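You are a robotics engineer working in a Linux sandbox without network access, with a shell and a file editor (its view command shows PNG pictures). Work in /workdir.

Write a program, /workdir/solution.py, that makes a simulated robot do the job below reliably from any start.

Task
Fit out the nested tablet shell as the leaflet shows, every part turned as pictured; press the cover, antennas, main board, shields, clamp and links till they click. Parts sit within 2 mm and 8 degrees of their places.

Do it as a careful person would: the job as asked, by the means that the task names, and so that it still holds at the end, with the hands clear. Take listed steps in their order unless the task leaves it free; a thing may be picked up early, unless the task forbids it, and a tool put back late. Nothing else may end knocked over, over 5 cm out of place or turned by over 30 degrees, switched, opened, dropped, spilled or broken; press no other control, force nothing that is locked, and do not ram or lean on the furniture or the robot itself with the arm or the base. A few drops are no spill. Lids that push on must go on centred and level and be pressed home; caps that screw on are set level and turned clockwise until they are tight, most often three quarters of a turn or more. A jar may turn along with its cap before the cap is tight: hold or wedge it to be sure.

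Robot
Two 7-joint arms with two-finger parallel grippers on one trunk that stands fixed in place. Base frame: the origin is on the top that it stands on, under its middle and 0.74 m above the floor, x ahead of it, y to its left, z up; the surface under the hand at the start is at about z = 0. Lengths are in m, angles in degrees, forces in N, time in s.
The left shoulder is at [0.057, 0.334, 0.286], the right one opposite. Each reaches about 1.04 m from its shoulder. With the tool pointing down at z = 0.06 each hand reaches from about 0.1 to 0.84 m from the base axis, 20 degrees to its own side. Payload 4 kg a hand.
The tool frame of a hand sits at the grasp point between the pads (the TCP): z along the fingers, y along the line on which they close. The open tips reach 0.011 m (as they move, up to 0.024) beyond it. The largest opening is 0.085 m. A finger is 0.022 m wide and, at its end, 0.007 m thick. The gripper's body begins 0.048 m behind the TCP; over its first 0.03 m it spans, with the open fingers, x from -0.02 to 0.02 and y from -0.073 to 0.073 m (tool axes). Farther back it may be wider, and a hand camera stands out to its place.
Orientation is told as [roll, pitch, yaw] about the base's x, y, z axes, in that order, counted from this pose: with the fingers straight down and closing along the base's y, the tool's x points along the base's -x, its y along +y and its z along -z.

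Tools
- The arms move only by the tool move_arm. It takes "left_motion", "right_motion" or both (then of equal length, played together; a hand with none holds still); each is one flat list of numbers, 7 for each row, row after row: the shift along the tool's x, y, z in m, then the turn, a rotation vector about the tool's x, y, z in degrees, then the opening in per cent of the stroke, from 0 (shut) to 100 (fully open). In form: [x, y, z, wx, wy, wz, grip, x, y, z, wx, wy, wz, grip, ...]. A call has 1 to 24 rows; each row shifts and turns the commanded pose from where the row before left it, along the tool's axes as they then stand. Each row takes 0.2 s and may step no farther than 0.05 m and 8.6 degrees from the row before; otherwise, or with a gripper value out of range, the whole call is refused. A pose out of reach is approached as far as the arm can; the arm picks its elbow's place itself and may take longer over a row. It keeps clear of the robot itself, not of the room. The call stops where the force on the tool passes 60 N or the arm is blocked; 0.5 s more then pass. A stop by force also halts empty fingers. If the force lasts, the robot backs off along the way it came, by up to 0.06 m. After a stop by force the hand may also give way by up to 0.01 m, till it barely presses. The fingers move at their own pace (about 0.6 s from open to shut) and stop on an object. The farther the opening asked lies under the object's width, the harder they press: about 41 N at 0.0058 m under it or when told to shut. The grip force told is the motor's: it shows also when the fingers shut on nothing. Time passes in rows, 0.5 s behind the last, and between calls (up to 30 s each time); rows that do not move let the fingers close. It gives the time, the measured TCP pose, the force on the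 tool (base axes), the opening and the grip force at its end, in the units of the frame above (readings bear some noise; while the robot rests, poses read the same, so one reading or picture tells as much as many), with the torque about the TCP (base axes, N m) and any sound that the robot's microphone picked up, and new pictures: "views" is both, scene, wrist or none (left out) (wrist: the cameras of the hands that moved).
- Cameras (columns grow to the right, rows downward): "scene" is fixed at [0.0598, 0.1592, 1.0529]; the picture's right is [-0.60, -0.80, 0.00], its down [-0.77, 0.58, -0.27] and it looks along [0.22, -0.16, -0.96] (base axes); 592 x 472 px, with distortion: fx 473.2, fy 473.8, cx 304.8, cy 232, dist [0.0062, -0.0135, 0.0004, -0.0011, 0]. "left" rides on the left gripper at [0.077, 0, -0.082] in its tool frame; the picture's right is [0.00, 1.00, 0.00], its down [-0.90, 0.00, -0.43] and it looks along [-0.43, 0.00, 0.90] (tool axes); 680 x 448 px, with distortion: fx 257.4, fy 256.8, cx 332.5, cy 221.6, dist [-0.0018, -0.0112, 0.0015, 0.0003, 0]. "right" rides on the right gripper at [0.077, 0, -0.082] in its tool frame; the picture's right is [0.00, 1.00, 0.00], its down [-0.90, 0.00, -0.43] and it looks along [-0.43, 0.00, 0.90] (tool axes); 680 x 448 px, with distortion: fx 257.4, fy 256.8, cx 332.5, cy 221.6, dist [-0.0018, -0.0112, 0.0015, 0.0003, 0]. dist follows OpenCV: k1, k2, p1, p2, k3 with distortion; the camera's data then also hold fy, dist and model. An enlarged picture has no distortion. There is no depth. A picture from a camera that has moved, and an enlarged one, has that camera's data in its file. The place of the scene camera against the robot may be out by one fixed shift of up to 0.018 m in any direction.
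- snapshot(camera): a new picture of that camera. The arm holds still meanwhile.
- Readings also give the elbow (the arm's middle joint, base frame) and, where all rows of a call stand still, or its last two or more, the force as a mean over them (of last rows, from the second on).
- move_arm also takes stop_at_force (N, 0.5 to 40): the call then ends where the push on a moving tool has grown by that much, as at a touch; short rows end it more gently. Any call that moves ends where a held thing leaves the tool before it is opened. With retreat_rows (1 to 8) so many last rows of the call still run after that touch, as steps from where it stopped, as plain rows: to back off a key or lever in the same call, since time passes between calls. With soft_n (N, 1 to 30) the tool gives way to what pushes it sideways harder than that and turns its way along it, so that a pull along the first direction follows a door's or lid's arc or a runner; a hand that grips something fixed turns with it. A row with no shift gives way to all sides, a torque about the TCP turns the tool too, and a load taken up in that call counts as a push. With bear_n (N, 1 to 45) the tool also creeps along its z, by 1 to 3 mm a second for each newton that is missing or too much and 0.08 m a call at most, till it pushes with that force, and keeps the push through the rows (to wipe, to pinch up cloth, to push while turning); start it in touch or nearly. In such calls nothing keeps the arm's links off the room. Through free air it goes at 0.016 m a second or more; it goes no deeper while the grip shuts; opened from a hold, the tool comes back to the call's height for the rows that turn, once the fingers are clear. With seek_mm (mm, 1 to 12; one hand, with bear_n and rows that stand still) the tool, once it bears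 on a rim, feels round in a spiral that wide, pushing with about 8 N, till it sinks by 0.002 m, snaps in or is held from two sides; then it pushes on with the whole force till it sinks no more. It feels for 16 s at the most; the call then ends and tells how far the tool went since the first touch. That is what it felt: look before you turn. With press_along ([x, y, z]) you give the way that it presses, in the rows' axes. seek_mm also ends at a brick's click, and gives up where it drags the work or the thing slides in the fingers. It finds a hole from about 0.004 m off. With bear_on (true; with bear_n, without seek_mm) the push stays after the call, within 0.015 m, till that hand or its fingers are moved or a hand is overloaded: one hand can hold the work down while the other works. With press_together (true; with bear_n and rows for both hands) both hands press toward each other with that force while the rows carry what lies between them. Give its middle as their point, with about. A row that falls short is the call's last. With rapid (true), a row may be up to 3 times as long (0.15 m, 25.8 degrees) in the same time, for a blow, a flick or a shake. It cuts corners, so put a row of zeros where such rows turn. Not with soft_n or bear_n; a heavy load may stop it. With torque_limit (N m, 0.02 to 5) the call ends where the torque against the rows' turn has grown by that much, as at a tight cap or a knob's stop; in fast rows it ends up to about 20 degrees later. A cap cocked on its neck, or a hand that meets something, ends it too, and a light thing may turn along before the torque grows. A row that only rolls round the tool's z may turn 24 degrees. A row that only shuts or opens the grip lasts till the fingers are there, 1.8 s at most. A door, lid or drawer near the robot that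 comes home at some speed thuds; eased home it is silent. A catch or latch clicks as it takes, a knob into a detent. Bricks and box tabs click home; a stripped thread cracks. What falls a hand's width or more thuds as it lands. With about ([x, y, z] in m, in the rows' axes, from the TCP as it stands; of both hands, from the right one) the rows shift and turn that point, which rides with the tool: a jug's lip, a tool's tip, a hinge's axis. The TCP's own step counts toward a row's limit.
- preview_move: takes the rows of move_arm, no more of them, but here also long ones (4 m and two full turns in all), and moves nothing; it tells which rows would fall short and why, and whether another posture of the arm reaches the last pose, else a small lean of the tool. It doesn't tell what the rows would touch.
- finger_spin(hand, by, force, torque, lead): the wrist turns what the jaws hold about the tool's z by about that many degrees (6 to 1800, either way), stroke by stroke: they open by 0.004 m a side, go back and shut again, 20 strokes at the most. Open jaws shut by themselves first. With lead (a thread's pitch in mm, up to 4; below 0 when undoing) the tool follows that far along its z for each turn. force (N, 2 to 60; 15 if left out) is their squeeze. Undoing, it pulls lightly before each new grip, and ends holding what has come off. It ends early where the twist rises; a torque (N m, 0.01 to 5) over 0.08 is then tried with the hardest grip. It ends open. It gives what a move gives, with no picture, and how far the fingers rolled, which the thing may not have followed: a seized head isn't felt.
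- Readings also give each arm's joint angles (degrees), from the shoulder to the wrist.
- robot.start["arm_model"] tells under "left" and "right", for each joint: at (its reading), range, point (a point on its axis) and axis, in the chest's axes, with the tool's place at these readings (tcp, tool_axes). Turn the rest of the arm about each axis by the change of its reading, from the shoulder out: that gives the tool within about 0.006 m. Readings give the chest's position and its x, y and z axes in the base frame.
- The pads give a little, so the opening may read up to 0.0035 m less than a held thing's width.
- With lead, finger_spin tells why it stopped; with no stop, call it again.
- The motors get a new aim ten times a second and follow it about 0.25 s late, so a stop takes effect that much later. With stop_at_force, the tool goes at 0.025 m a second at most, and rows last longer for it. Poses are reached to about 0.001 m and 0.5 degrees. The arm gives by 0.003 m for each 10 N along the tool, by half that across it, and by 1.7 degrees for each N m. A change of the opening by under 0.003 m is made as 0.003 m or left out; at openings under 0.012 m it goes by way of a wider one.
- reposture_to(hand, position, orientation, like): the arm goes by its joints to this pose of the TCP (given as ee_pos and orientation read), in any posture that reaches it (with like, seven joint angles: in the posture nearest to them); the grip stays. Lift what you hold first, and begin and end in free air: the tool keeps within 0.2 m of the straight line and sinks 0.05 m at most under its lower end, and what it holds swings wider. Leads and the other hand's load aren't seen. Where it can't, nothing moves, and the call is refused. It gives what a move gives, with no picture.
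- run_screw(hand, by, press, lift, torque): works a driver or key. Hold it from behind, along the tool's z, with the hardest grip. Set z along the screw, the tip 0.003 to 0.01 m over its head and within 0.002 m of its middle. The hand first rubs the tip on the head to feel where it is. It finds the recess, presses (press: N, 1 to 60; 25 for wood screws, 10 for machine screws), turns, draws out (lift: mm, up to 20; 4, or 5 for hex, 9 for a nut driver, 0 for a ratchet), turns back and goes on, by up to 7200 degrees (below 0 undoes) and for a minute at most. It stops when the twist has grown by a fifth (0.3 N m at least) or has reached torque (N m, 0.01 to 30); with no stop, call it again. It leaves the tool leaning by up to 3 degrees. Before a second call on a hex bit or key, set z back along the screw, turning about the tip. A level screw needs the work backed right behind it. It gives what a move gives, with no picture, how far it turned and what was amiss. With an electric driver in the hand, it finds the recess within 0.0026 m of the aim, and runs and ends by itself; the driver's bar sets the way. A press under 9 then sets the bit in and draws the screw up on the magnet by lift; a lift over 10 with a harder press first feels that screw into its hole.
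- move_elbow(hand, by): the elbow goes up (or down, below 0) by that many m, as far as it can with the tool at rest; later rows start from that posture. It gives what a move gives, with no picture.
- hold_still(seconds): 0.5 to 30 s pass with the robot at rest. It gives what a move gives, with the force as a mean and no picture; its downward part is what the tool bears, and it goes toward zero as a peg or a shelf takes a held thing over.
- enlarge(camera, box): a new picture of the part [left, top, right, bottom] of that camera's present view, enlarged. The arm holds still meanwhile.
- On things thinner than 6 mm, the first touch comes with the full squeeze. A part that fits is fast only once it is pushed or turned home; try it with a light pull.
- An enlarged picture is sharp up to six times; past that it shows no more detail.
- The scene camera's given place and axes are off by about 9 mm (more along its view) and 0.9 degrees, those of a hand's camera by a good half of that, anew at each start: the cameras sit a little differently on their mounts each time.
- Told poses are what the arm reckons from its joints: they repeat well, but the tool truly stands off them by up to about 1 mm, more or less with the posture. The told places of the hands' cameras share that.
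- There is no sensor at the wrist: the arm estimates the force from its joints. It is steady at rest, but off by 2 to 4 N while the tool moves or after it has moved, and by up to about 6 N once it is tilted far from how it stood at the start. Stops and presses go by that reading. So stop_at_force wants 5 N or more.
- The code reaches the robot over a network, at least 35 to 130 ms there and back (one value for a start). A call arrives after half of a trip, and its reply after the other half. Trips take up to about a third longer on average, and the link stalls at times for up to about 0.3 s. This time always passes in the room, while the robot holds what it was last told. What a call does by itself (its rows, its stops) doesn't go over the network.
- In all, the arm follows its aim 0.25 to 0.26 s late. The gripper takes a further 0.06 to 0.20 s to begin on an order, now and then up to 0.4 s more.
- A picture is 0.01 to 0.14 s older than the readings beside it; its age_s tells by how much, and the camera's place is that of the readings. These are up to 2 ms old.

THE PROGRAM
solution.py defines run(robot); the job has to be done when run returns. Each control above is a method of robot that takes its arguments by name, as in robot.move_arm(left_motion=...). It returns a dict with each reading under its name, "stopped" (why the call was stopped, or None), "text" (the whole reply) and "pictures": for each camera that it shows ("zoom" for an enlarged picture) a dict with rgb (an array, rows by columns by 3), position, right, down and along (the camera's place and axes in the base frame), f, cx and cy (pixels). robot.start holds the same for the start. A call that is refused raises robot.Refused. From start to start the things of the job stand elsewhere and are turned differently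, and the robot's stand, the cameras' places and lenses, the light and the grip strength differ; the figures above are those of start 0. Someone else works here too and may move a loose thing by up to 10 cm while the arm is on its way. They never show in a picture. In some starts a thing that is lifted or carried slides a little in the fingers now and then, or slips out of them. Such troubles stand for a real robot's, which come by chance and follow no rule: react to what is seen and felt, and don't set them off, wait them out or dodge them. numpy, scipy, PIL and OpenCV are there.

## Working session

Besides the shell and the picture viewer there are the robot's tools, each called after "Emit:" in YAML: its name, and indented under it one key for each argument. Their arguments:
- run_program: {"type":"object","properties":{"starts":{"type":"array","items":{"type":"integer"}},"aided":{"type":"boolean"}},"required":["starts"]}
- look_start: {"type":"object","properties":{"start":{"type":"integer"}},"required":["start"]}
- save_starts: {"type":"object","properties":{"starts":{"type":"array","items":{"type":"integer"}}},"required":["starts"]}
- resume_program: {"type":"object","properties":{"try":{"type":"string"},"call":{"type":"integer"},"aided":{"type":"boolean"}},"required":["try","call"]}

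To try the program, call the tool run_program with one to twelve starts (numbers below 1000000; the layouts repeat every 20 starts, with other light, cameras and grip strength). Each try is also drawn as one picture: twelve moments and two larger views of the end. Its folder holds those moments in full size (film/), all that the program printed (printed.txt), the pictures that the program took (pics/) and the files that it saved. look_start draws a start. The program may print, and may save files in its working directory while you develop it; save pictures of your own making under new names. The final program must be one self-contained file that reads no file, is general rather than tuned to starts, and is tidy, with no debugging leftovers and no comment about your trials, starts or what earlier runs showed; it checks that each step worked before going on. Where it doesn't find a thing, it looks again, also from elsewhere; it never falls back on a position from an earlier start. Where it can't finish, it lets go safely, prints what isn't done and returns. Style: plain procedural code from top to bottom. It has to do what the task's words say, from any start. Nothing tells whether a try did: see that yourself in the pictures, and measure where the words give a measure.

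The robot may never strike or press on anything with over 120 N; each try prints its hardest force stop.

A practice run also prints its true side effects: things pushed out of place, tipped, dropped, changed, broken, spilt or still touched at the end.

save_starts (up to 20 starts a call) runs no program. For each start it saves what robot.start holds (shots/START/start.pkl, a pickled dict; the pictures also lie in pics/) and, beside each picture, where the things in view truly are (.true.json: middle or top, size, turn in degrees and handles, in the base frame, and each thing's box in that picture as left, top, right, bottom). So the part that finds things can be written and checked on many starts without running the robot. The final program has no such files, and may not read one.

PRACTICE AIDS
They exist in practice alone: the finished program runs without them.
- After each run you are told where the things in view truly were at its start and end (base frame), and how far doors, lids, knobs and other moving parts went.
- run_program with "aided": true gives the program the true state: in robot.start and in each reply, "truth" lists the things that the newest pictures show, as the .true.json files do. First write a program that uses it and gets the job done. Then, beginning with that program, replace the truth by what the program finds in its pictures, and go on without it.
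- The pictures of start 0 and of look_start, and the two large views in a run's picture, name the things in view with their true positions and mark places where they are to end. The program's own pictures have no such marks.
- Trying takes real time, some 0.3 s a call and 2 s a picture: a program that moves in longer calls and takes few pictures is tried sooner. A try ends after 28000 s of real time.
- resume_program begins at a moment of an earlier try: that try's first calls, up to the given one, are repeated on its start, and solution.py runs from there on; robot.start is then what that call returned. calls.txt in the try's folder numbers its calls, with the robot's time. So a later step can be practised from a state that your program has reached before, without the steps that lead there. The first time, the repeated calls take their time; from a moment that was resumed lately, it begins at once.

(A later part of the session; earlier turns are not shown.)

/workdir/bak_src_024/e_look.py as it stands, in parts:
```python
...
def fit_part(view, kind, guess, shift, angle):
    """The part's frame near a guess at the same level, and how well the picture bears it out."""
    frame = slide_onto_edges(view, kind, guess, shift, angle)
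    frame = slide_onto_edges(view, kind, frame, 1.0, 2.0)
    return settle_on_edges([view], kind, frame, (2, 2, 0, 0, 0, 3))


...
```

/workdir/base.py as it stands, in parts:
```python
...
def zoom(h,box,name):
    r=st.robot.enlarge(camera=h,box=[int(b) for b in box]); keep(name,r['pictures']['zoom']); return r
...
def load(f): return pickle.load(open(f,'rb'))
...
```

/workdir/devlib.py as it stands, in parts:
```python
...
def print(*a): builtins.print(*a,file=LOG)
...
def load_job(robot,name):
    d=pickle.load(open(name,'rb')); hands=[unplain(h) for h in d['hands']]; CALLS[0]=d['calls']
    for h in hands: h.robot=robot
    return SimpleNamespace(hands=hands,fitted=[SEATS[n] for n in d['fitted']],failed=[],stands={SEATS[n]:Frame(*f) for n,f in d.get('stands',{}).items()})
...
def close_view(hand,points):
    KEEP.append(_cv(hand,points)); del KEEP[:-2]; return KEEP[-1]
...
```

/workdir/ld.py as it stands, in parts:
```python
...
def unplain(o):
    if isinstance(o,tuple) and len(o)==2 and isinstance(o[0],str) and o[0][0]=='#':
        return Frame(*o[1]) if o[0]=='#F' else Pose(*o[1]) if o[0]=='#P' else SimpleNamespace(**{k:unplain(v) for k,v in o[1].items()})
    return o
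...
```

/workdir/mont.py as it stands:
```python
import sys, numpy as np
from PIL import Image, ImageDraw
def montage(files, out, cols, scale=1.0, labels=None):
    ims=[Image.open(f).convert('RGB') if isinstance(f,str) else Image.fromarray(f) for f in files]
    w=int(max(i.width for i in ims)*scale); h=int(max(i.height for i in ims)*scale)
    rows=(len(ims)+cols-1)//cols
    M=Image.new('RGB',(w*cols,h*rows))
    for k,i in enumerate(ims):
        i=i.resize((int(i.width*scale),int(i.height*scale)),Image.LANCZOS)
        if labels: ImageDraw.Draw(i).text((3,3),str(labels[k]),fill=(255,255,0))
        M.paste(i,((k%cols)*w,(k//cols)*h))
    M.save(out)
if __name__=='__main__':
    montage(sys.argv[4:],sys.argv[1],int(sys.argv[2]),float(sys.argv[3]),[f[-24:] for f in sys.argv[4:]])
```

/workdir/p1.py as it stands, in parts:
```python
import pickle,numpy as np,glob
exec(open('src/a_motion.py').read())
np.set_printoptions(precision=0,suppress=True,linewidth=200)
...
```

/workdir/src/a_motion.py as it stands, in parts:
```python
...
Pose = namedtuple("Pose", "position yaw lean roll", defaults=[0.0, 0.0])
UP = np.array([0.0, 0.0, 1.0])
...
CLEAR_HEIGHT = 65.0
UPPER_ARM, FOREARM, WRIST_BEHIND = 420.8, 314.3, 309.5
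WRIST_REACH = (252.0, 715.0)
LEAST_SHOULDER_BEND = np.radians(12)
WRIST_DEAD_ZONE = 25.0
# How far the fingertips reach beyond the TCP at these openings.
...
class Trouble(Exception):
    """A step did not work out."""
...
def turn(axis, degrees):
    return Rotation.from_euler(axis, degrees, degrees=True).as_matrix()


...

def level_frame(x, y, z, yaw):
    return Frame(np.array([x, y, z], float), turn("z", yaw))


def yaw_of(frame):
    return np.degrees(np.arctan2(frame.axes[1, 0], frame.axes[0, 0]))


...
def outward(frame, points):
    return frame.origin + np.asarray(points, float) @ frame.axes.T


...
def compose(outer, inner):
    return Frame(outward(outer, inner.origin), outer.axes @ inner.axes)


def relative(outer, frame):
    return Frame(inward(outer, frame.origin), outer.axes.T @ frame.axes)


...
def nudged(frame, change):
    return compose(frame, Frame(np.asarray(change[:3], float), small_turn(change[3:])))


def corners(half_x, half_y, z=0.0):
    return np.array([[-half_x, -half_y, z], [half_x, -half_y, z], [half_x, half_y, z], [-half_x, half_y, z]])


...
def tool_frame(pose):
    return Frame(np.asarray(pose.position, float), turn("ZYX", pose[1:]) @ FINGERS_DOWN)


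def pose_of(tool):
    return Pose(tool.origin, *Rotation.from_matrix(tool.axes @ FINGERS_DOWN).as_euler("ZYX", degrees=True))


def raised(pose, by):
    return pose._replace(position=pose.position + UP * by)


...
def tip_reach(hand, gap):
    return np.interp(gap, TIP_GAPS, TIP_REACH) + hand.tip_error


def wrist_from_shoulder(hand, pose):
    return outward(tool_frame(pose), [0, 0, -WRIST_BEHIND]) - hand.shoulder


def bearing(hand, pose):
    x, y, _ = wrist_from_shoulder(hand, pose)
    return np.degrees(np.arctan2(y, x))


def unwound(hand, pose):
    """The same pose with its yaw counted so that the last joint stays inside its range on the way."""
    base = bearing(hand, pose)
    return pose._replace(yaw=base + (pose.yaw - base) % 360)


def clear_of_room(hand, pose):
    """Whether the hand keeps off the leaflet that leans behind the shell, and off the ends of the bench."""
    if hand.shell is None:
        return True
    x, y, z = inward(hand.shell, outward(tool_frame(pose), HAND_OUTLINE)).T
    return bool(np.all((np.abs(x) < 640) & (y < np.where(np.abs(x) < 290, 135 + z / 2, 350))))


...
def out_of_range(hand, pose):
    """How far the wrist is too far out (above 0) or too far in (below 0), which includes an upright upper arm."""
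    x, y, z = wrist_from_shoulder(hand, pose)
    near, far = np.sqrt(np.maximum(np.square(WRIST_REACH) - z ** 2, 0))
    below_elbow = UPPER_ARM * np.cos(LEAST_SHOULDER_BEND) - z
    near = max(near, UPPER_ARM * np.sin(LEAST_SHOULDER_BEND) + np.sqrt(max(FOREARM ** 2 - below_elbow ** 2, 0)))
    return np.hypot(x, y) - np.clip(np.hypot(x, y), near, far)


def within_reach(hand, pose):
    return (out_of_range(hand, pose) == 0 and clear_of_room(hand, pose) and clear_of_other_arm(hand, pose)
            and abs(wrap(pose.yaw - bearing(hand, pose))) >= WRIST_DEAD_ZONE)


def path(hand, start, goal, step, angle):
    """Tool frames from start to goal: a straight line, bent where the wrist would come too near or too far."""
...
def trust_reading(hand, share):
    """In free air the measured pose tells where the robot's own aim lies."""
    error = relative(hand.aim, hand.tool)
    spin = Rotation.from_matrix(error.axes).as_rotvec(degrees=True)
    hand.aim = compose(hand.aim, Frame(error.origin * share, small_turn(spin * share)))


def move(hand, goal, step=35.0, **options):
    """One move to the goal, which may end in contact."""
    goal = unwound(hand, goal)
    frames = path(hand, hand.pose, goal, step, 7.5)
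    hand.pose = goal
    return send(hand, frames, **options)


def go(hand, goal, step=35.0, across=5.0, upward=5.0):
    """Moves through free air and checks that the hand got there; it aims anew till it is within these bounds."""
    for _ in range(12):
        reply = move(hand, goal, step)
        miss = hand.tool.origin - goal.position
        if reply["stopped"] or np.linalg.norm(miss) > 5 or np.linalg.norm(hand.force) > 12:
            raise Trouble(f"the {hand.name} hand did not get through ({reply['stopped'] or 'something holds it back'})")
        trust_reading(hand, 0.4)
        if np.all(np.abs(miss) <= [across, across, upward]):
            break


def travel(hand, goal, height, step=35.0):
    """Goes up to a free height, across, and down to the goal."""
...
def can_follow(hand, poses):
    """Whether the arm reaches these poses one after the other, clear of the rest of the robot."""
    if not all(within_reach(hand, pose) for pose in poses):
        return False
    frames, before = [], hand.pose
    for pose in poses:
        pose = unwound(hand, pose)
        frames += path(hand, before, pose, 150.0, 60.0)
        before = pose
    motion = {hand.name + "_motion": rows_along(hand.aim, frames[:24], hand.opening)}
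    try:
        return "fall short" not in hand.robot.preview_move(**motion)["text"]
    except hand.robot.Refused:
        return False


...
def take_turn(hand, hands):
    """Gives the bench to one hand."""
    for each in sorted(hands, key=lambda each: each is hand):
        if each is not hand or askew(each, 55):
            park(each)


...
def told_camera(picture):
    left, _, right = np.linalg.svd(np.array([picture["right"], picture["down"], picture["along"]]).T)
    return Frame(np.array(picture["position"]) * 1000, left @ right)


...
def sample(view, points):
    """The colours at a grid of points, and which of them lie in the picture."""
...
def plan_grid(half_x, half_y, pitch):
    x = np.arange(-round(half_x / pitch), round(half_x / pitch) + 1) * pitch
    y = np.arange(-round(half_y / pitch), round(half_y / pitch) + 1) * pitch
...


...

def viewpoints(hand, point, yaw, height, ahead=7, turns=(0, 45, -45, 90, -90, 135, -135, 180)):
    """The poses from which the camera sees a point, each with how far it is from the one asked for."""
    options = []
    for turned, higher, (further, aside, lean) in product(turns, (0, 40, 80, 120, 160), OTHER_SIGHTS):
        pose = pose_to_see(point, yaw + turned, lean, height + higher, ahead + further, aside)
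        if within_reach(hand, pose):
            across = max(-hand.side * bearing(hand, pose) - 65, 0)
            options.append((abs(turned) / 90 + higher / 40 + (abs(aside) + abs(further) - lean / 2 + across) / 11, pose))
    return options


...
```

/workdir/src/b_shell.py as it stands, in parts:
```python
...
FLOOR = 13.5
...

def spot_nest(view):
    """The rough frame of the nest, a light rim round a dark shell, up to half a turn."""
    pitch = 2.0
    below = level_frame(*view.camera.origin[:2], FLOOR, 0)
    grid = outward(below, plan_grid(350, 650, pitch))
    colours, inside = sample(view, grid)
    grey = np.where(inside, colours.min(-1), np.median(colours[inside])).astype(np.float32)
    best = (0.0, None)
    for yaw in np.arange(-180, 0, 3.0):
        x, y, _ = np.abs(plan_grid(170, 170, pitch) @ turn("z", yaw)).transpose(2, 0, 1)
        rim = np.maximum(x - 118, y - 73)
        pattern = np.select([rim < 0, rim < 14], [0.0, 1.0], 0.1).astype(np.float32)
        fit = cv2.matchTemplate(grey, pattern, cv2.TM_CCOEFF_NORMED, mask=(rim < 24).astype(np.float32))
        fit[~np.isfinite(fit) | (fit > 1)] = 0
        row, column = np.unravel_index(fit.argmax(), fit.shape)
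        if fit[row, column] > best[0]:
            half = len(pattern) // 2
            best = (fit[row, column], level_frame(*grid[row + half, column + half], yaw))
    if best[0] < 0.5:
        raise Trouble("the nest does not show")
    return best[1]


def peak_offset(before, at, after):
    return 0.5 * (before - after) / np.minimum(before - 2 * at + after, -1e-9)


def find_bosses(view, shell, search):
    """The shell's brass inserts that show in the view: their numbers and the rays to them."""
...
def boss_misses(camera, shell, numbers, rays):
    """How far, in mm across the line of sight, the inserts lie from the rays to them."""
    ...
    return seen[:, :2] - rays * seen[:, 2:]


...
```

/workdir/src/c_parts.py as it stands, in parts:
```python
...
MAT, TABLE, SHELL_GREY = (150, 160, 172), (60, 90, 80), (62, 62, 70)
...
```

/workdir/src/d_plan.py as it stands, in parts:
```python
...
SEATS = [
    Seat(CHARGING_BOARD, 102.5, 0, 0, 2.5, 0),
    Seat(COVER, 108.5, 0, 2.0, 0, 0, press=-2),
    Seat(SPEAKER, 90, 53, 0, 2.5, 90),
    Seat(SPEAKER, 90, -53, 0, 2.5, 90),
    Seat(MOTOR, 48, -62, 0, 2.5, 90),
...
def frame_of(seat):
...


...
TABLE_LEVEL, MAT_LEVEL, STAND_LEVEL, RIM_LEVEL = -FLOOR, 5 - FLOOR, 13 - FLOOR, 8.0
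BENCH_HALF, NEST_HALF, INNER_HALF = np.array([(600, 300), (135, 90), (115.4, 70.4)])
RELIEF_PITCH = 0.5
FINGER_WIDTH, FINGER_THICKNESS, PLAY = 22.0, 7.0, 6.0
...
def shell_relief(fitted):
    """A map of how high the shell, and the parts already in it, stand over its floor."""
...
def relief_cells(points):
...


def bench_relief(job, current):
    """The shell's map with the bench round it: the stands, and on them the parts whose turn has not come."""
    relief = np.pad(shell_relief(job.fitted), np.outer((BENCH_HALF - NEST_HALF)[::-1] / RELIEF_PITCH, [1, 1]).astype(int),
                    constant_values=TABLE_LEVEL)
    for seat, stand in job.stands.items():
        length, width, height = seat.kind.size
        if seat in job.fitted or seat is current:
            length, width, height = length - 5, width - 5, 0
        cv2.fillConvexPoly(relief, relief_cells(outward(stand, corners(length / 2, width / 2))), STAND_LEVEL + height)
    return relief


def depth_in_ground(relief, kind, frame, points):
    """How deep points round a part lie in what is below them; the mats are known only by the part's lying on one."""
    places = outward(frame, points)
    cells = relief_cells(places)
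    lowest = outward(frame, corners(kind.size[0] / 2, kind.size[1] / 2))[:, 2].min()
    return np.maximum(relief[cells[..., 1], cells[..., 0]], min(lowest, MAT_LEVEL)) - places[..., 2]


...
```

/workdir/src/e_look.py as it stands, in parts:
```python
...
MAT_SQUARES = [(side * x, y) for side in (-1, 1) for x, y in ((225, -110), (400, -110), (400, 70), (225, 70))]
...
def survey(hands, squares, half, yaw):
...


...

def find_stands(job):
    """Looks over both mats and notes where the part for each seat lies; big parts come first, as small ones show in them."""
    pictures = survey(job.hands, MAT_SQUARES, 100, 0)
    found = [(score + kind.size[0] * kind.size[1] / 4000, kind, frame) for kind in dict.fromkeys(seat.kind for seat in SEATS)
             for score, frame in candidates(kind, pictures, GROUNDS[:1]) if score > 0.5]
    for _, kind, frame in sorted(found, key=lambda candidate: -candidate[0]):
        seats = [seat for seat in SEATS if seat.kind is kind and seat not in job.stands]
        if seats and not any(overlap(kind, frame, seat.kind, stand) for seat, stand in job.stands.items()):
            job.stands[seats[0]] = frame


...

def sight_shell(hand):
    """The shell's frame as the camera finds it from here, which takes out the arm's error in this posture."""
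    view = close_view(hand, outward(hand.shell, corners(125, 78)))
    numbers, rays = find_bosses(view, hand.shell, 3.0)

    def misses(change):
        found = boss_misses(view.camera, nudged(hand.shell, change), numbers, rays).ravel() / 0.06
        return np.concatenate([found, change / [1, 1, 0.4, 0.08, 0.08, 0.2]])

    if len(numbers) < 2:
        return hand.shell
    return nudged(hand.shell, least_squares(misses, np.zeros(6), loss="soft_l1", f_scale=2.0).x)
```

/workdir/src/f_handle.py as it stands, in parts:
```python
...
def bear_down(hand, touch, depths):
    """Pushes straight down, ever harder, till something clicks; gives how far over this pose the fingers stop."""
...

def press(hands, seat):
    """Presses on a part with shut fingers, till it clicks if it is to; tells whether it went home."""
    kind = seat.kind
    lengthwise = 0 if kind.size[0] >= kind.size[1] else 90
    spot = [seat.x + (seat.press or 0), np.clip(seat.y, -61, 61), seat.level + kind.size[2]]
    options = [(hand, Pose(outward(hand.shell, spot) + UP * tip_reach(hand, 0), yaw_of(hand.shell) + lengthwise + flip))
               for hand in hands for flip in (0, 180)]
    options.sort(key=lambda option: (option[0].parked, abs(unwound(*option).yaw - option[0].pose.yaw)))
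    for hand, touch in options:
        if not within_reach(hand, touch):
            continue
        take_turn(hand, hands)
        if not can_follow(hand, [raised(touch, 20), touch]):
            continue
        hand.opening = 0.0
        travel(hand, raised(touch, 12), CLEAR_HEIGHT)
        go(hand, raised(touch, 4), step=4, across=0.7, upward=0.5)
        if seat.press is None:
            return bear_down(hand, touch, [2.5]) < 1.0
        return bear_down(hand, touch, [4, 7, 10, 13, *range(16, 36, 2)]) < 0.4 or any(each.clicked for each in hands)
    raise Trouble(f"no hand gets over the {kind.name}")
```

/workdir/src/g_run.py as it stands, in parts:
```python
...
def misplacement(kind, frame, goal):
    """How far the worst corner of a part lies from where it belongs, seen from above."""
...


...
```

View /workdir/runs/033_start81/film.png

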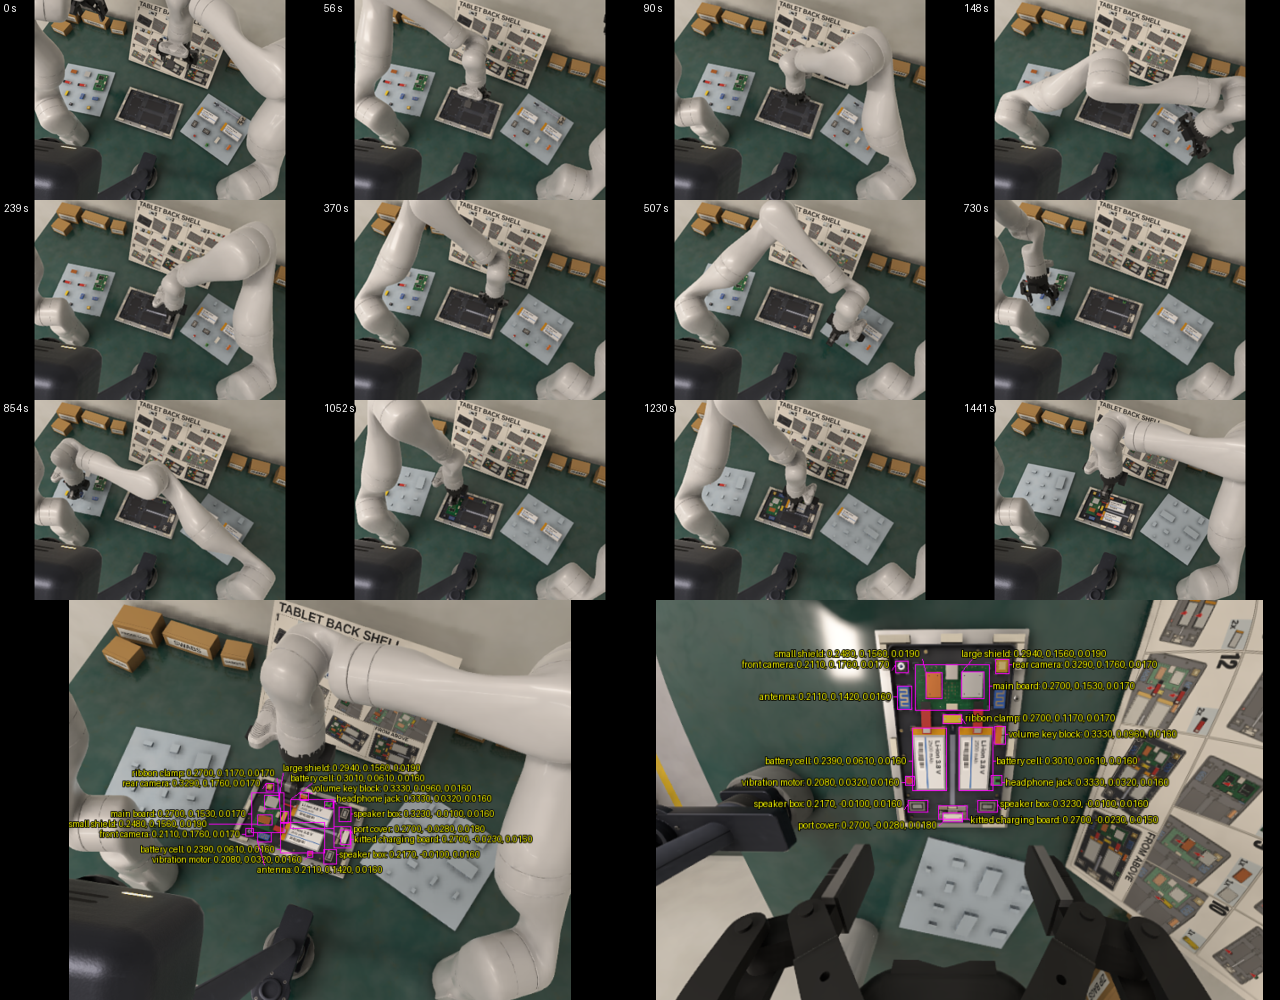

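```bash
cd /workdir && awk '$1>=280 && $1<=313' runs/033_start99/joints.txt | cut -d' ' -f1,3-8 | paste - - | cut -c1-140; python3 mont.py v/t.png 2 0.8 runs/033_start99/rec014.jpg runs/033_start99/rec015.jpg
```

```text
280 0.2689 -0.0607 0.0425 0.1 9.9 0.0	281 0.2688 -0.0607 0.0425 0.1 9.9 0.0
282 0.2688 -0.0606 0.0425 0.1 9.9 0.0	283 0.2687 -0.0592 0.0425 -0.4 10.3 -0.1
284 0.2687 -0.0592 0.0425 -0.3 10.3 -0.1	285 0.2688 -0.0596 0.0426 -0.1 9.9 -0.2
286 0.2688 -0.0599 0.0426 -0.1 9.9 -0.2	287 0.2681 -0.0605 0.0404 -0.1 9.9 -0.2
288 0.2683 -0.0607 0.0427 0.0 10.0 -0.2	289 0.2683 -0.0605 0.043 -0.2 10.1 -0.2
290 0.2684 -0.0605 0.0442 0.0 10.1 0.2	291 0.2683 -0.0604 0.0442 0.0 10.0 0.2
292 0.2683 -0.0604 0.0442 0.0 10.0 0.2	293 0.2686 -0.0602 0.0444 0.1 10.5 -0.4
294 0.2684 -0.0604 0.0446 0.4 10.0 -0.1	295 0.2684 -0.0603 0.0446 0.4 10.0 -0.1
296 0.2685 -0.0601 0.0442 -0.1 10.1 -0.1	297 0.2685 -0.0601 0.0439 -0.1 10.1 -0.2
298 0.2684 -0.0602 0.044 0.1 10.1 0.2	299 0.2685 -0.0602 0.0443 0.0 10.2 0.1
300 0.2682 -0.0604 0.0405 0.0 10.1 0.0	301 0.2685 -0.0603 0.0441 0.0 10.3 0.1
302 0.2684 -0.0601 0.0442 -0.1 9.9 -0.1	303 0.2684 -0.0601 0.0442 -0.1 9.8 -0.1
304 0.2683 -0.0602 0.0454 0.2 10.0 0.2	305 0.2684 -0.0603 0.0443 -0.2 10.1 -0.1
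306 0.2684 -0.0602 0.0443 -0.2 10.1 -0.1	307 0.2684 -0.0604 0.0442 -0.1 10.2 -0.1
308 0.2684 -0.0604 0.0442 0.0 10.2 -0.1	309 0.2683 -0.0606 0.0453 0.4 10.0 0.1
310 0.2684 -0.0604 0.0446 0.2 10.1 0.0	311 0.2684 -0.0603 0.0446 0.2 10.1 0.0
312 0.2683 -0.0603 0.0444 0.1 9.9 0.0	313 0.2681 -0.0603 0.0405 0.0 9.8 -0.1
```

View /workdir/v/t.png

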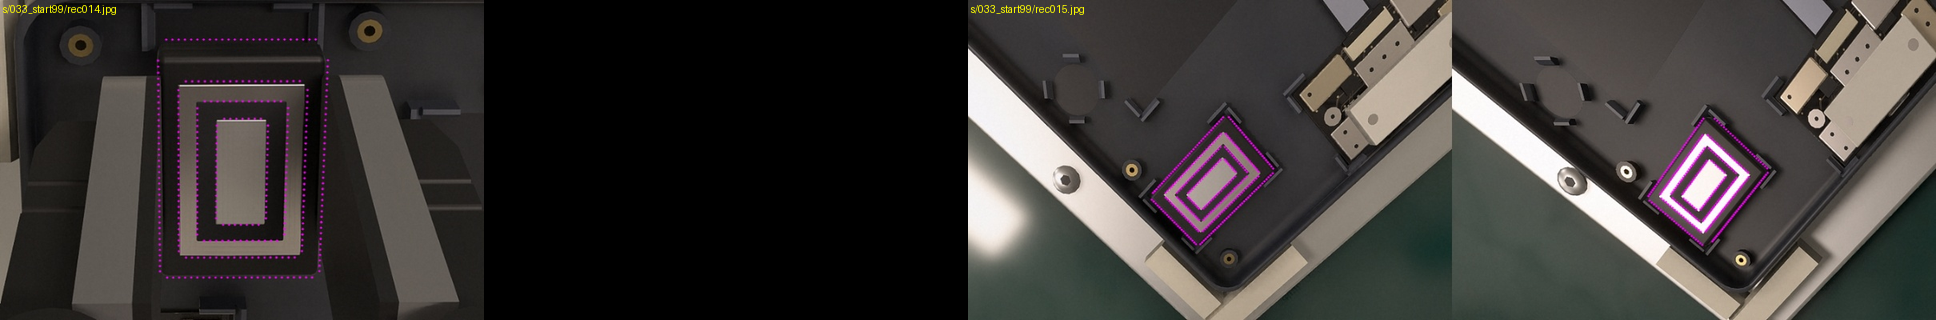

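```bash
cd /workdir && python3 - <<'E'
import re
p='src/a_motion.py'; s=open(p).read()
s=s.replace('''LEAST_SHOULDER_BEND = np.radians(12)
''','''LEAST_SHOULDER_BEND, LEAST_WRIST_BEND = np.radians([12, 5])
''')
s=s.replace('''    """How far the wrist is too far out (above 0) or too far in (below 0), which includes an upright upper arm."""
    x, y, z = wrist_from_shoulder(hand, pose)
    near, far = np.sqrt(np.maximum(np.square(WRIST_REACH) - z ** 2, 0))
    below_elbow = UPPER_ARM * np.cos(LEAST_SHOULDER_BEND) - z
    near = max(near, UPPER_ARM * np.sin(LEAST_SHOULDER_BEND) + np.sqrt(max(FOREARM ** 2 - below_elbow ** 2, 0)))
    return np.hypot(x, y) - np.clip(np.hypot(x, y), near, far)
''','''    """How far the wrist is too far out (above 0) or too far in (below 0).
    Too far in is also where the upper arm would stand upright, or the hand come in line with the forearm."""
    x, y, z = wrist_from_shoulder(hand, pose)
    radius = np.hypot(x, y)
    near, far = (leg(reach, z) for reach in WRIST_REACH)
    upper, fore = LEAST_SHOULDER_BEND, LEAST_WRIST_BEND + np.arcsin(tool_frame(pose).axes[:2, 2] @ [x, y] / radius)
    near = max(near, UPPER_ARM * np.sin(upper) + leg(FOREARM, UPPER_ARM * np.cos(upper) - z),
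               FOREARM * np.sin(fore) + leg(UPPER_ARM, FOREARM * np.cos(fore) + z))
    return radius - np.clip(radius, near, far)
''')
s=s.replace('''def level_frame(x, y, z, yaw):''','''def leg(hypotenuse, other_leg):
    return np.sqrt(max(hypotenuse ** 2 - other_leg ** 2, 0))


def level_frame(x, y, z, yaw):''')
s=s.replace('''        reply = move(hand, goal, step)
        miss = hand.tool.origin - goal.position
        if reply["stopped"] or np.linalg.norm(miss) > 5 or np.linalg.norm(hand.force) > 12:
            raise Trouble(f"the {hand.name} hand did not get through ({reply['stopped'] or 'something holds it back'})")
        trust_reading(hand, 0.4)
''','''        drift = 5 + 0.02 * np.linalg.norm(goal.position - hand.pose.position)
        reply = move(hand, goal, step)
        miss = hand.tool.origin - goal.position
        if reply["stopped"] or np.linalg.norm(miss) > drift or np.linalg.norm(hand.force) > 15:
            raise Trouble(f"the {hand.name} hand did not get through ({reply['stopped'] or 'something holds it back'})")
        trust_reading(hand, 1 - 1.2 / max(np.linalg.norm(miss), 2))
''')
s=s.replace('''    frames, before = [], hand.pose
    for pose in poses:
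        pose = unwound(hand, pose)
        frames += path(hand, before, pose, 150.0, 60.0)
        before = pose
    motion''','''    poses = [unwound(hand, pose) for pose in poses]
    onward = [frame for start, goal in zip(poses, poses[1:]) for frame in path(hand, start, goal, 100.0, 45.0)]
    if not all(clear_of_room(hand, pose_of(frame)) for frame in onward):
        return False
    frames = path(hand, hand.pose, poses[0], 150.0, 60.0) + onward
    motion''')
s=s.replace('''def viewpoints(hand, point''','''def across_body(hand, pose):
    """By how many degrees the arm reaches farther over to the other side than is easy."""
    return max(-hand.side * bearing(hand, pose) - 65, 0)


def viewpoints(hand, point''')
s=s.replace('''            across = max(-hand.side * bearing(hand, pose) - 65, 0)
            options.append((abs(turned) / 90 + higher / 40 + (abs(aside) + abs(further) - lean / 2 + across) / 11, pose))
''','''            degrees = abs(aside) + abs(further) - lean / 2 + across_body(hand, pose)
            options.append((abs(turned) / 90 + higher / 40 + degrees / 11, pose))
''')
open(p,'w').write(s)

p='src/f_handle.py'; s=open(p).read()
i=s.index('def press(hands, seat):')
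s=s[:i]+'''def touches(hands, point, yaw):
    """The hands and poses that put shut fingertips on a point of the shell's frame, along this yaw; easiest first.
    A leaning hand touches with the low edge of its tips, so it may as well stand crosswise."""
    options = []
    for hand, lean, turned in product(hands, (0, -12, -20, -28), (0, 90, 180, 270)):
        tip = [FINGER_WIDTH / 2 * -np.sign(lean), 0, tip_reach(hand, 0)]
        pose = Pose(outward(hand.shell, point), yaw_of(hand.shell) + yaw + turned, lean)
        pose = pose._replace(position=outward(tool_frame(pose), np.negative(tip)))
        if within_reach(hand, pose) and (turned % 180 == 0 or lean <= -20):
            swing = abs(unwound(hand, pose).yaw - hand.pose.yaw)
            options.append((hand.parked - lean / 6 + across_body(hand, pose) / 10 + swing / 400, hand, pose))
    return [option[1:] for option in sorted(options, key=lambda option: option[0])]


def hover(hands, point, yaw):
    """Brings shut fingertips just over a point of the shell's frame; gives the hand and the pose at which they touch it."""
    for hand, touch in touches(hands, point, yaw):
        take_turn(hand, hands)
        if can_follow(hand, [raised(touch, 20), touch]):
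            hand.opening = 0.0
            travel(hand, raised(touch, 12), CLEAR_HEIGHT)
            go(hand, raised(touch, 4), step=4, across=0.7, upward=0.5)
            return hand, touch
    raise Trouble("no hand gets there")


def press(hands, seat):
    """Presses on a part with shut fingers, till it clicks if it is to; tells whether it went home."""
    length, width, height = seat.kind.size
    spot = [seat.x + (seat.press or 0), np.clip(seat.y, -61, 61), seat.level + height]
    hand, touch = hover(hands, spot, 0 if length >= width else 90)
    if seat.press is None:
        return bear_down(hand, touch, [2.5]) < 1.0
    return bear_down(hand, touch, [4, 7, 10, 13, *range(16, 36, 2)]) < 0.4 or any(each.clicked for each in hands)
'''
open(p,'w').write(s)
E
cat ld.py | head -40; cat p4.py; python3 - <<'E'
import json,glob
for n in (0,1,3,10):
    t=json.load(open(glob.glob(f'/workdir/shots/{n}/**/*scene.true.json',recursive=True)[0]))
    t=t if isinstance(t,list) else t.get('things',t)
    print([ (x['name'],x.get('size'),x.get('centre'),x.get('yaw')) for x in t if 'parts board' in x['name']])
E
```

```text
import glob,pickle,sys,time
for f in sorted(glob.glob('src/*.py')): exec(open(f).read())
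np.set_printoptions(precision=2,suppress=True,linewidth=200)
KINDS={s.kind.name:s.kind for s in SEATS}
def unplain(o):
    if isinstance(o,tuple) and len(o)==2 and isinstance(o[0],str) and o[0][0]=='#':
        return Frame(*o[1]) if o[0]=='#F' else Pose(*o[1]) if o[0]=='#P' else SimpleNamespace(**{k:unplain(v) for k,v in o[1].items()})
    return o
def fits(run): return [(n,unplain(v),g,F,s) for n,v,g,F,s in pickle.load(open(glob.glob('runs/%s*/fits.pkl'%run)[0],'rb'))]
def overlay(v,kind,F,col=(255,0,255)):
    im=v.image.copy()
    p,n,d=edges_of(kind); eye=inward(F,v.camera.origin)
    p=p-np.outer(d*(np.sum((eye-p)*n,-1)>0),UP)
    for q in project(v,outward(F,p)): cv2.circle(im,(int(round(q[0]*8)),int(round(q[1]*8))),8,col,-1,cv2.LINE_AA,3)
    return im
def load_job(name):
    d=pickle.load(open('runs/'+name,'rb')); hands=[unplain(h) for h in d['hands']]
    return SimpleNamespace(hands=hands,fitted=[SEATS[n] for n in d['fitted']],failed=[],stands={SEATS[n]:Frame(*f) for n,f in d.get('stands',{}).items()})
from ld import *
L=pickle.load(open('v/layouts.pkl','rb'))
names='chg cover spk1 spk2 motor jack keys frontcam rearcam ant1 ant2 main lsh ssh clamp cell1 cell2 link1 link2'.split()
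for i in map(int,sys.argv[1:]):
    l=L[i]; o,A=l['shell']
    if i in (0,11,14,19): o=np.array([320,30,13.5])
    S=Frame(o,A)
    hands=[SimpleNamespace(name=n,side=s,shoulder=np.array([59,s*334.5,286]),shell=S,tip_error=0,parked=False,pose=Pose(None,180)) for n,s in (('L',1),('R',-1))]
    out=[]
    for x,y in MAT_SQUARES:
        c=min([c for h in hands for c,_ in viewpoints(h,outward(S,[x,y,0]),yaw_of(S),190,12)],default=99)
        if c>3.5: out.append('sq(%d,%d):%.0f'%(x,y,c))
    stands={seat:relative(S,level_frame(*l[k][0],13-seat.kind.skirt,l[k][1]+(180 if k=='chg' else 0))) for k,seat in zip(names,SEATS)}
    for n,(k,seat) in enumerate(zip(names,SEATS)):
        job=SimpleNamespace(hands=hands,fitted=SEATS[:n],stands=stands,failed=[])
        o=plan(job,seat,stands[seat])
        if not o: out.append(k+':NONE'); continue
        c=o[0]; rest=not np.allclose(c.goal.origin,frame_of(seat).origin) or abs(yaw_of(c.goal))>1
        p=outward(S,stands[seat].origin); vp=viewpoints(c.hand,p,yaw_of(S)+yaw_of(c.start)+c.grip.yaw,75)
        pair='NOVIEW'
        if vp:
            c0,p0=min(vp,key=lambda t:t[0]); f=lambda q:(lambda s:s/s[2])(p-outward(tool_frame(q),CAMERA_SEAT))
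            c1=[cc for cc,q in vp if np.linalg.norm(f(q)-f(p0))>0.38]
            pair='NOPAIR' if not c1 else 'v%.0f'%c0 if c0>3 else ''
        if rest or abs(c.grip.lean)>15 or pair or c.cost>6 or (n in(12,13,17,18) and c.grip.lean): out.append('%s:%s%d%s(%.0f)%s'%(k,c.hand.name,c.grip.lean,'*' if rest else '',c.cost,pair))
    print(i,' '.join(out),flush=True)
[]
[]
[]
[]
```

```bash
cd /workdir && cat > s14.py <<'E'
from ld import *
def pics(run):
    out=[]
    for n in range(8):
        d=pickle.load(open(glob.glob('runs/%s/over%02d.pkl'%(run,n))[0],'rb'))
        out+=[(unplain(h),unplain(v),m,hf) for h,v,m,hf in d['pics']]
    return out
if __name__=='__main__':
  ims=[]
  for run in sys.argv[1:]:
    P=pics(run); grid=plan_grid(600,300,1.0)+UP*MAT_LEVEL
    layers=[]
    for h,v,m,hf in P:
        c,ins=sample(v,outward(h.shell,grid)); c[~ins]=np.nan; layers.append(c)
    im=np.nan_to_num(np.nanmedian(layers,0)).astype(np.uint8)[::-1]
    ims.append(im)
  im=np.vstack([np.hstack(ims[i:i+2]) for i in range(0,len(ims),2)])
  cv2.imwrite('v/t.png',cv2.resize(im,None,fx=0.7,fy=0.7,interpolation=cv2.INTER_AREA)[...,::-1])
E
python3 s14.py 033_start81 033_start82 033_start83 033_start90 033_start97 033_start99 2>/dev/null
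```

```text
(no output)
```

View /workdir/v/t.png

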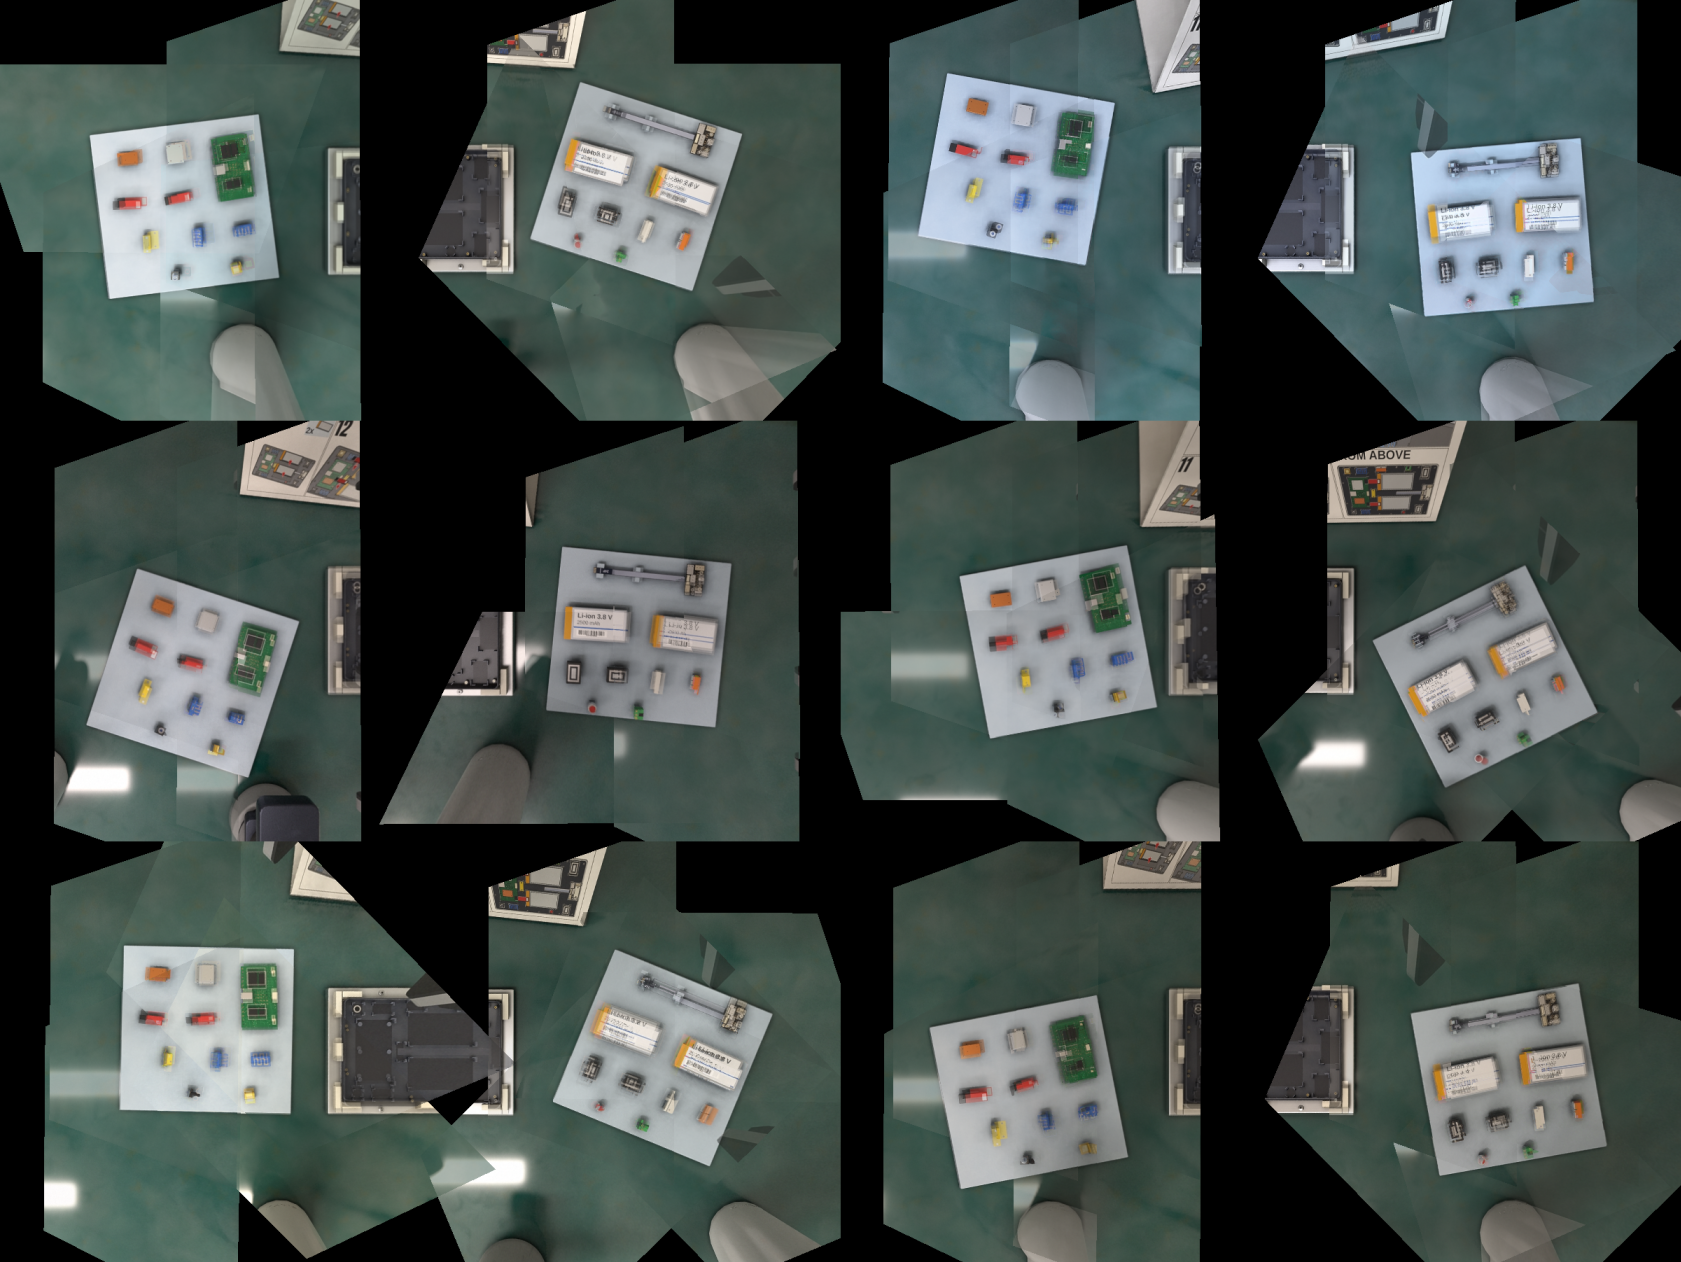

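```bash
cd /workdir && cat > s15.py <<'E'
from s14 import *
for run in sys.argv[1:]:
    P=pics(run); grid=plan_grid(600,300,1.0)+UP*MAT_LEVEL
    layers=[]
    for h,v,m,hf in P:
        c,ins=sample(v,outward(h.shell,grid)); c[~ins]=np.nan; layers.append(c[...,2])
    im=np.nan_to_num(np.nanmedian(layers,0))
    for side in (-1,1):
        part=im[150:450, 600+side*300-100:600+side*300+100]; thr=0.75*np.median(part)
        m=cv2.morphologyEx((im>thr).astype(np.uint8),cv2.MORPH_OPEN,np.ones((3,3)))
        cs=[c for c in cv2.findContours(m,cv2.RETR_EXTERNAL,cv2.CHAIN_APPROX_NONE)[0] if cv2.pointPolygonTest(c,(600+side*310,300),False)>0]
        if cs: (x,y),(a,b),t=cv2.minAreaRect(cs[0]); print(run,side,'%.1f %.1f  %.1f x %.1f  %.1f'%(x-600,y-300,a,b,t))
E
python3 s15.py 033_start81 033_start83 033_start97 033_start99 2>/dev/null; cat runs/033_start84/pics/$(ls runs/033_start84/pics | grep json | sort -n | tail -1) | tr -d ' \n' | cut -c1-500
```

```text
033_start81 -1 -336.5 -5.9  245.3 x 258.4  7.0
033_start81 1 308.4 34.0  235.7 x 243.7  72.3
033_start83 -1 -355.2 -80.6  292.8 x 288.4  71.9
033_start83 1 312.1 -8.6  235.3 x 243.7  84.3
033_start97 -1 -355.3 32.3  236.2 x 344.7  88.8
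033_start97 1 345.9 -8.6  235.8 x 243.8  67.6
033_start99 -1 -363.1 -87.9  316.4 x 283.9  11.0
033_start99 1 353.8 -39.9  244.3 x 236.9  10.0
{"position":[0.2707,0.1948,0.3194],"right":[1.0,-0.0026,0.0003],"down":[-0.0025,-0.9015,0.433],"along":[-0.0009,-0.433,-0.9015],"f":505.5,"cx":348.0,"cy":389.1,"age_s":0.053}
```

```bash
cd /workdir && python3 - <<'E'
p='src/b_shell.py'; s=open(p).read()
i=s.index('def spot_nest(view):'); j=s.index('def peak_offset')
s=s[:i]+'''def spot_rectangle(grey, grid, half, bands, step):
    """Where a rectangle fits a plan picture best, and how well; 'bands' tells how bright it is up to how far out."""
    reach = np.hypot(*half) + max(bands)
    points = plan_grid(reach, reach, np.linalg.norm(grid[0, 1] - grid[0, 0]))
    best = (0.0, None)
    for yaw in np.arange(-180, 0, step):
        band = np.digitize((np.abs(points @ turn("z", yaw))[..., :2] - half).max(-1), list(bands))
        pattern = np.float32([*bands.values(), 0])[band]
        fit = cv2.matchTemplate(np.float32(grey), pattern, cv2.TM_CCOEFF_NORMED, mask=np.float32(band < len(bands)))
        fit[~np.isfinite(fit) | (fit > 1)] = 0
        row, column = np.add(np.unravel_index(fit.argmax(), fit.shape), len(points) // 2)
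        if fit.max() > best[0]:
            best = (fit.max(), level_frame(*grid[row, column], yaw))
    return best


def spot_nest(view):
    """The rough frame of the nest, a light rim round a dark shell, up to half a turn."""
    grid = plan_grid(350, 650, 2.0) + [*view.camera.origin[:2], FLOOR]
    colours, inside = sample(view, grid)
    grey = np.where(inside, colours.min(-1), np.median(colours[inside]))
    fit, nest = spot_rectangle(grey, grid, (118, 73), {0: 0.0, 14: 1.0, 24: 0.1}, 3.0)
    if fit < 0.5:
        raise Trouble("the nest does not show")
    return nest


'''+s[j:]
open(p,'w').write(s)

p='src/d_plan.py'; s=open(p).read()
s=s.replace('''BENCH_HALF, NEST_HALF, INNER_HALF = np.array([(600, 300), (135, 90), (115.4, 70.4)])''','''BENCH_HALF, MAT_HALF, NEST_HALF, INNER_HALF = np.array([(600, 300), (121, 117), (135, 90), (115.4, 70.4)])''')
s=s.replace('''    """The shell's map with the bench round it: the stands, and on them the parts whose turn has not come."""
    relief = np.pad(shell_relief(job.fitted), np.outer((BENCH_HALF - NEST_HALF)[::-1] / RELIEF_PITCH, [1, 1]).astype(int),
                    constant_values=TABLE_LEVEL)
''','''    """The shell's map with the bench round it: the mats, the stands, and on them the parts whose turn has not come."""
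    relief = np.pad(shell_relief(job.fitted), np.outer((BENCH_HALF - NEST_HALF)[::-1] / RELIEF_PITCH, [1, 1]).astype(int),
                    constant_values=TABLE_LEVEL)
    for mat in job.mats:
        cv2.fillConvexPoly(relief, relief_cells(outward(mat, corners(*MAT_HALF + 1))), MAT_LEVEL)
''')
s=s.replace('''def depth_in_ground(relief, kind, frame, points):
    """How deep points round a part lie in what is below them; the mats are known only by the part's lying on one."""
    places = outward(frame, points)
    cells = relief_cells(places)
    lowest = outward(frame, corners(kind.size[0] / 2, kind.size[1] / 2))[:, 2].min()
    return np.maximum(relief[cells[..., 1], cells[..., 0]], min(lowest, MAT_LEVEL)) - places[..., 2]
''','''def depth_in_ground(relief, frame, points):
    """How deep points of a frame lie in what is below them."""
    places = outward(frame, points)
    cells = relief_cells(places)
    return relief[cells[..., 1], cells[..., 0]] - places[..., 2]
''')
s=s.replace('depth_in_ground(relief, kind, ','depth_in_ground(relief, ')
open(p,'w').write(s)

p='src/e_look.py'; s=open(p).read()
s=s.replace('''def find_stands(job):
    """Looks over both mats and notes where the part for each seat lies; big parts come first, as small ones show in them."""
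    pictures = survey(job.hands, MAT_SQUARES, 100, 0)
''','''def find_mat(pictures, side):
    """The frame of the light blue mat on one side of the shell; of each spot the dullest picture counts, for the glare."""
    grid = plan_grid(330, 330, 2.0) + [side * 330, -20, MAT_LEVEL]
    layers = [sample(view, outward(hand.shell, grid)) for hand, view, _, _ in pictures]
    blue = np.min([np.where(inside, colours[..., 2], np.inf) for colours, inside in layers], axis=0)
    return spot_rectangle(np.where(blue < np.inf, blue, TABLE[2]), grid, MAT_HALF, {0: 1.0, 12: 0.0}, 1.0)[1]


def find_stands(job):
    """Looks over both mats and notes where the part for each seat lies; big parts come first, as small ones show in them."""
    pictures = survey(job.hands, MAT_SQUARES, 100, 0)
    job.mats = [find_mat(pictures, side) for side in (-1, 1)]
''')
i=s.index('def sight_shell(hand):')
s=s[:i]+'''def shell_in(hand, view):
    """The shell's frame as this picture shows it, which takes out the arm's error in its present posture."""
    numbers, rays = find_bosses(view, hand.shell, 3.0)

    def misses(change):
        found = boss_misses(view.camera, nudged(hand.shell, change), numbers, rays).ravel() / 0.06
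        return np.concatenate([found, change / [1, 1, 0.4, 0.08, 0.08, 0.2]])

    if len(numbers) < 2:
        return hand.shell
    return nudged(hand.shell, least_squares(misses, np.zeros(6), loss="soft_l1", f_scale=2.0).x)


def sight_shell(hand):
    return shell_in(hand, close_view(hand, outward(hand.shell, corners(125, 78))))
'''
open(p,'w').write(s)
E
cat > s16.py <<'E'
from s14 import *
import json
from PIL import Image
for run in sys.argv[1:]:
    t=time.time(); P=pics(run); M=[find_mat(P,s) for s in (-1,1)]
    job=load_job(run+'/j18.pkl') if glob.glob('runs/'+run+'/j18.pkl') else None
    out='%s %s %.1fs'%(run[-2:],' '.join('(%.0f %.0f %.0f)'%(*m.origin[:2],yaw_of(m)%180) for m in M),time.time()-t)
    if job and glob.glob('runs/'+run+'/end.jpg'):
        f=sorted(glob.glob('runs/'+run+'/pics/*zoom.json'),key=lambda f:int(f.split('/')[-1].split('_')[0]))[-1]
        pic=json.load(open(f)); pic['rgb']=np.array(Image.open(f[:-4]+'png').convert('RGB'))
        best=None
        for h in job.hands:
            told=told_camera(pic); v=SimpleNamespace(image=pic['rgb'],camera=compose(told,h.mount_error),focal=np.array([pic['f']]*2),dist=None,centre=np.array([pic['cx'],pic['cy']])-0.5)
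            n=len(find_bosses(v,h.shell,3.0)[0])
            if best is None or n>best[0]: best=(n,h,v)
        n,h,v=best; S=shell_in(h,v); out+=' b%d'%n
        for seat in SEATS[2:9]+SEATS[15:17]:
            F,s=fit_part(v,seat.kind,compose(S,frame_of(seat)),2.0,4.0)
            out+=' %s %.2f/%.1f'%(seat.kind.name[:3],s,misplacement(seat.kind,relative(S,F),frame_of(seat)))
    print(out,flush=True)
E
python3 s16.py 033_start{81,82,83,84,85,86,88,90,91,92,97,99}
```

```text
81 (-338 6 7) (308 34 162) 4.9s b9 spe 0.52/0.4 spe 0.43/1.0 mot 0.30/0.9 hea 0.63/0.5 vol 0.58/0.2 fro 0.53/0.6 rea 0.71/0.4 bat 0.78/0.3 bat 0.80/0.3
82 (-350 58 170) (344 -24 5) 4.9s b9 spe 0.80/0.5 spe 0.79/0.6 mot 0.77/0.4 hea 0.59/0.4 vol 0.56/0.4 fro 0.67/0.8 rea 0.71/0.5 bat 0.86/0.1 bat 0.87/0.2
83 (-326 -60 162) (312 -8 174) 4.8s b9 spe 0.69/0.5 spe 0.60/0.4 mot 0.31/0.8 hea 0.72/0.3 vol 0.71/0.3 fro 0.54/1.0 rea 0.84/0.3 bat 0.94/0.3 bat 0.81/0.3
84 (-308 22 166) (342 64 179) 4.6s b9 spe 0.46/0.5 spe 0.52/0.4 mot 0.34/1.0 hea 0.46/2.0 vol 0.60/0.3 fro 0.59/1.1 rea 0.51/0.1 bat 0.84/0.3 bat 0.84/0.1
85 (-294 -16 170) (310 -54 166) 4.8s b9 spe 0.64/0.2 spe 0.68/0.2 mot 0.45/1.3 hea 0.63/0.1 vol 0.48/0.1 fro 0.61/0.8 rea 0.66/0.2 bat 0.91/0.3 bat 0.88/0.2
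86 (-332 18 165) (352 -34 27) 4.6s b9 spe 0.77/0.4 spe 0.74/0.3 mot 0.28/0.7 hea 0.72/0.4 vol 0.70/0.4 fro 0.73/0.3 rea 0.76/0.3 bat 0.87/0.2 bat 0.90/0.2
88 (-288 -20 14) (344 -76 31) 4.7s b0 spe 0.35/3.5 spe 0.42/3.8 mot 0.18/3.3 hea 0.41/1.4 vol 0.52/3.5 fro 0.42/3.0 rea 0.68/3.7 bat 0.81/3.4 bat 0.71/3.6
90 (-290 -16 11) (320 -66 26) 4.6s b9 spe 0.66/0.2 spe 0.67/0.1 mot 0.33/1.1 hea 0.64/0.3 vol 0.60/0.2 fro 0.75/0.7 rea 0.62/0.2 bat 0.96/0.1 bat 0.95/0.1
91 (-342 26 27) (278 56 5) 4.8s b9 spe 0.44/0.4 spe 0.38/0.1 mot 0.39/0.9 hea 0.71/0.4 vol 0.50/0.4 fro 0.58/0.9 rea 0.64/0.4 bat 0.87/0.4 bat 0.87/0.3
92 (-316 0 175) (296 -44 8) 5.0s b3 spe 0.83/0.4 spe 0.85/0.4 mot 0.75/0.3 hea 0.61/0.2 vol 0.66/0.3 fro 0.66/0.8 rea 0.78/0.2 bat 0.85/0.3 bat 0.87/0.1
97 (-304 32 179) (346 -8 158) 4.8s b9 spe 0.73/0.3 spe 0.62/0.4 mot 0.22/1.0 hea 0.64/0.3 vol 0.52/0.3 fro 0.71/0.9 rea 0.72/0.2 bat 0.90/0.4 bat 0.90/0.4
99 (-332 -58 11) (354 -40 10) 4.9s b9 spe 0.83/0.4 spe 0.81/0.2 mot 0.81/0.3 hea 0.59/0.2 vol 0.81/0.4 fro 0.29/0.6 rea 0.67/0.2 bat 0.85/0.3 bat 0.91/0.3
```

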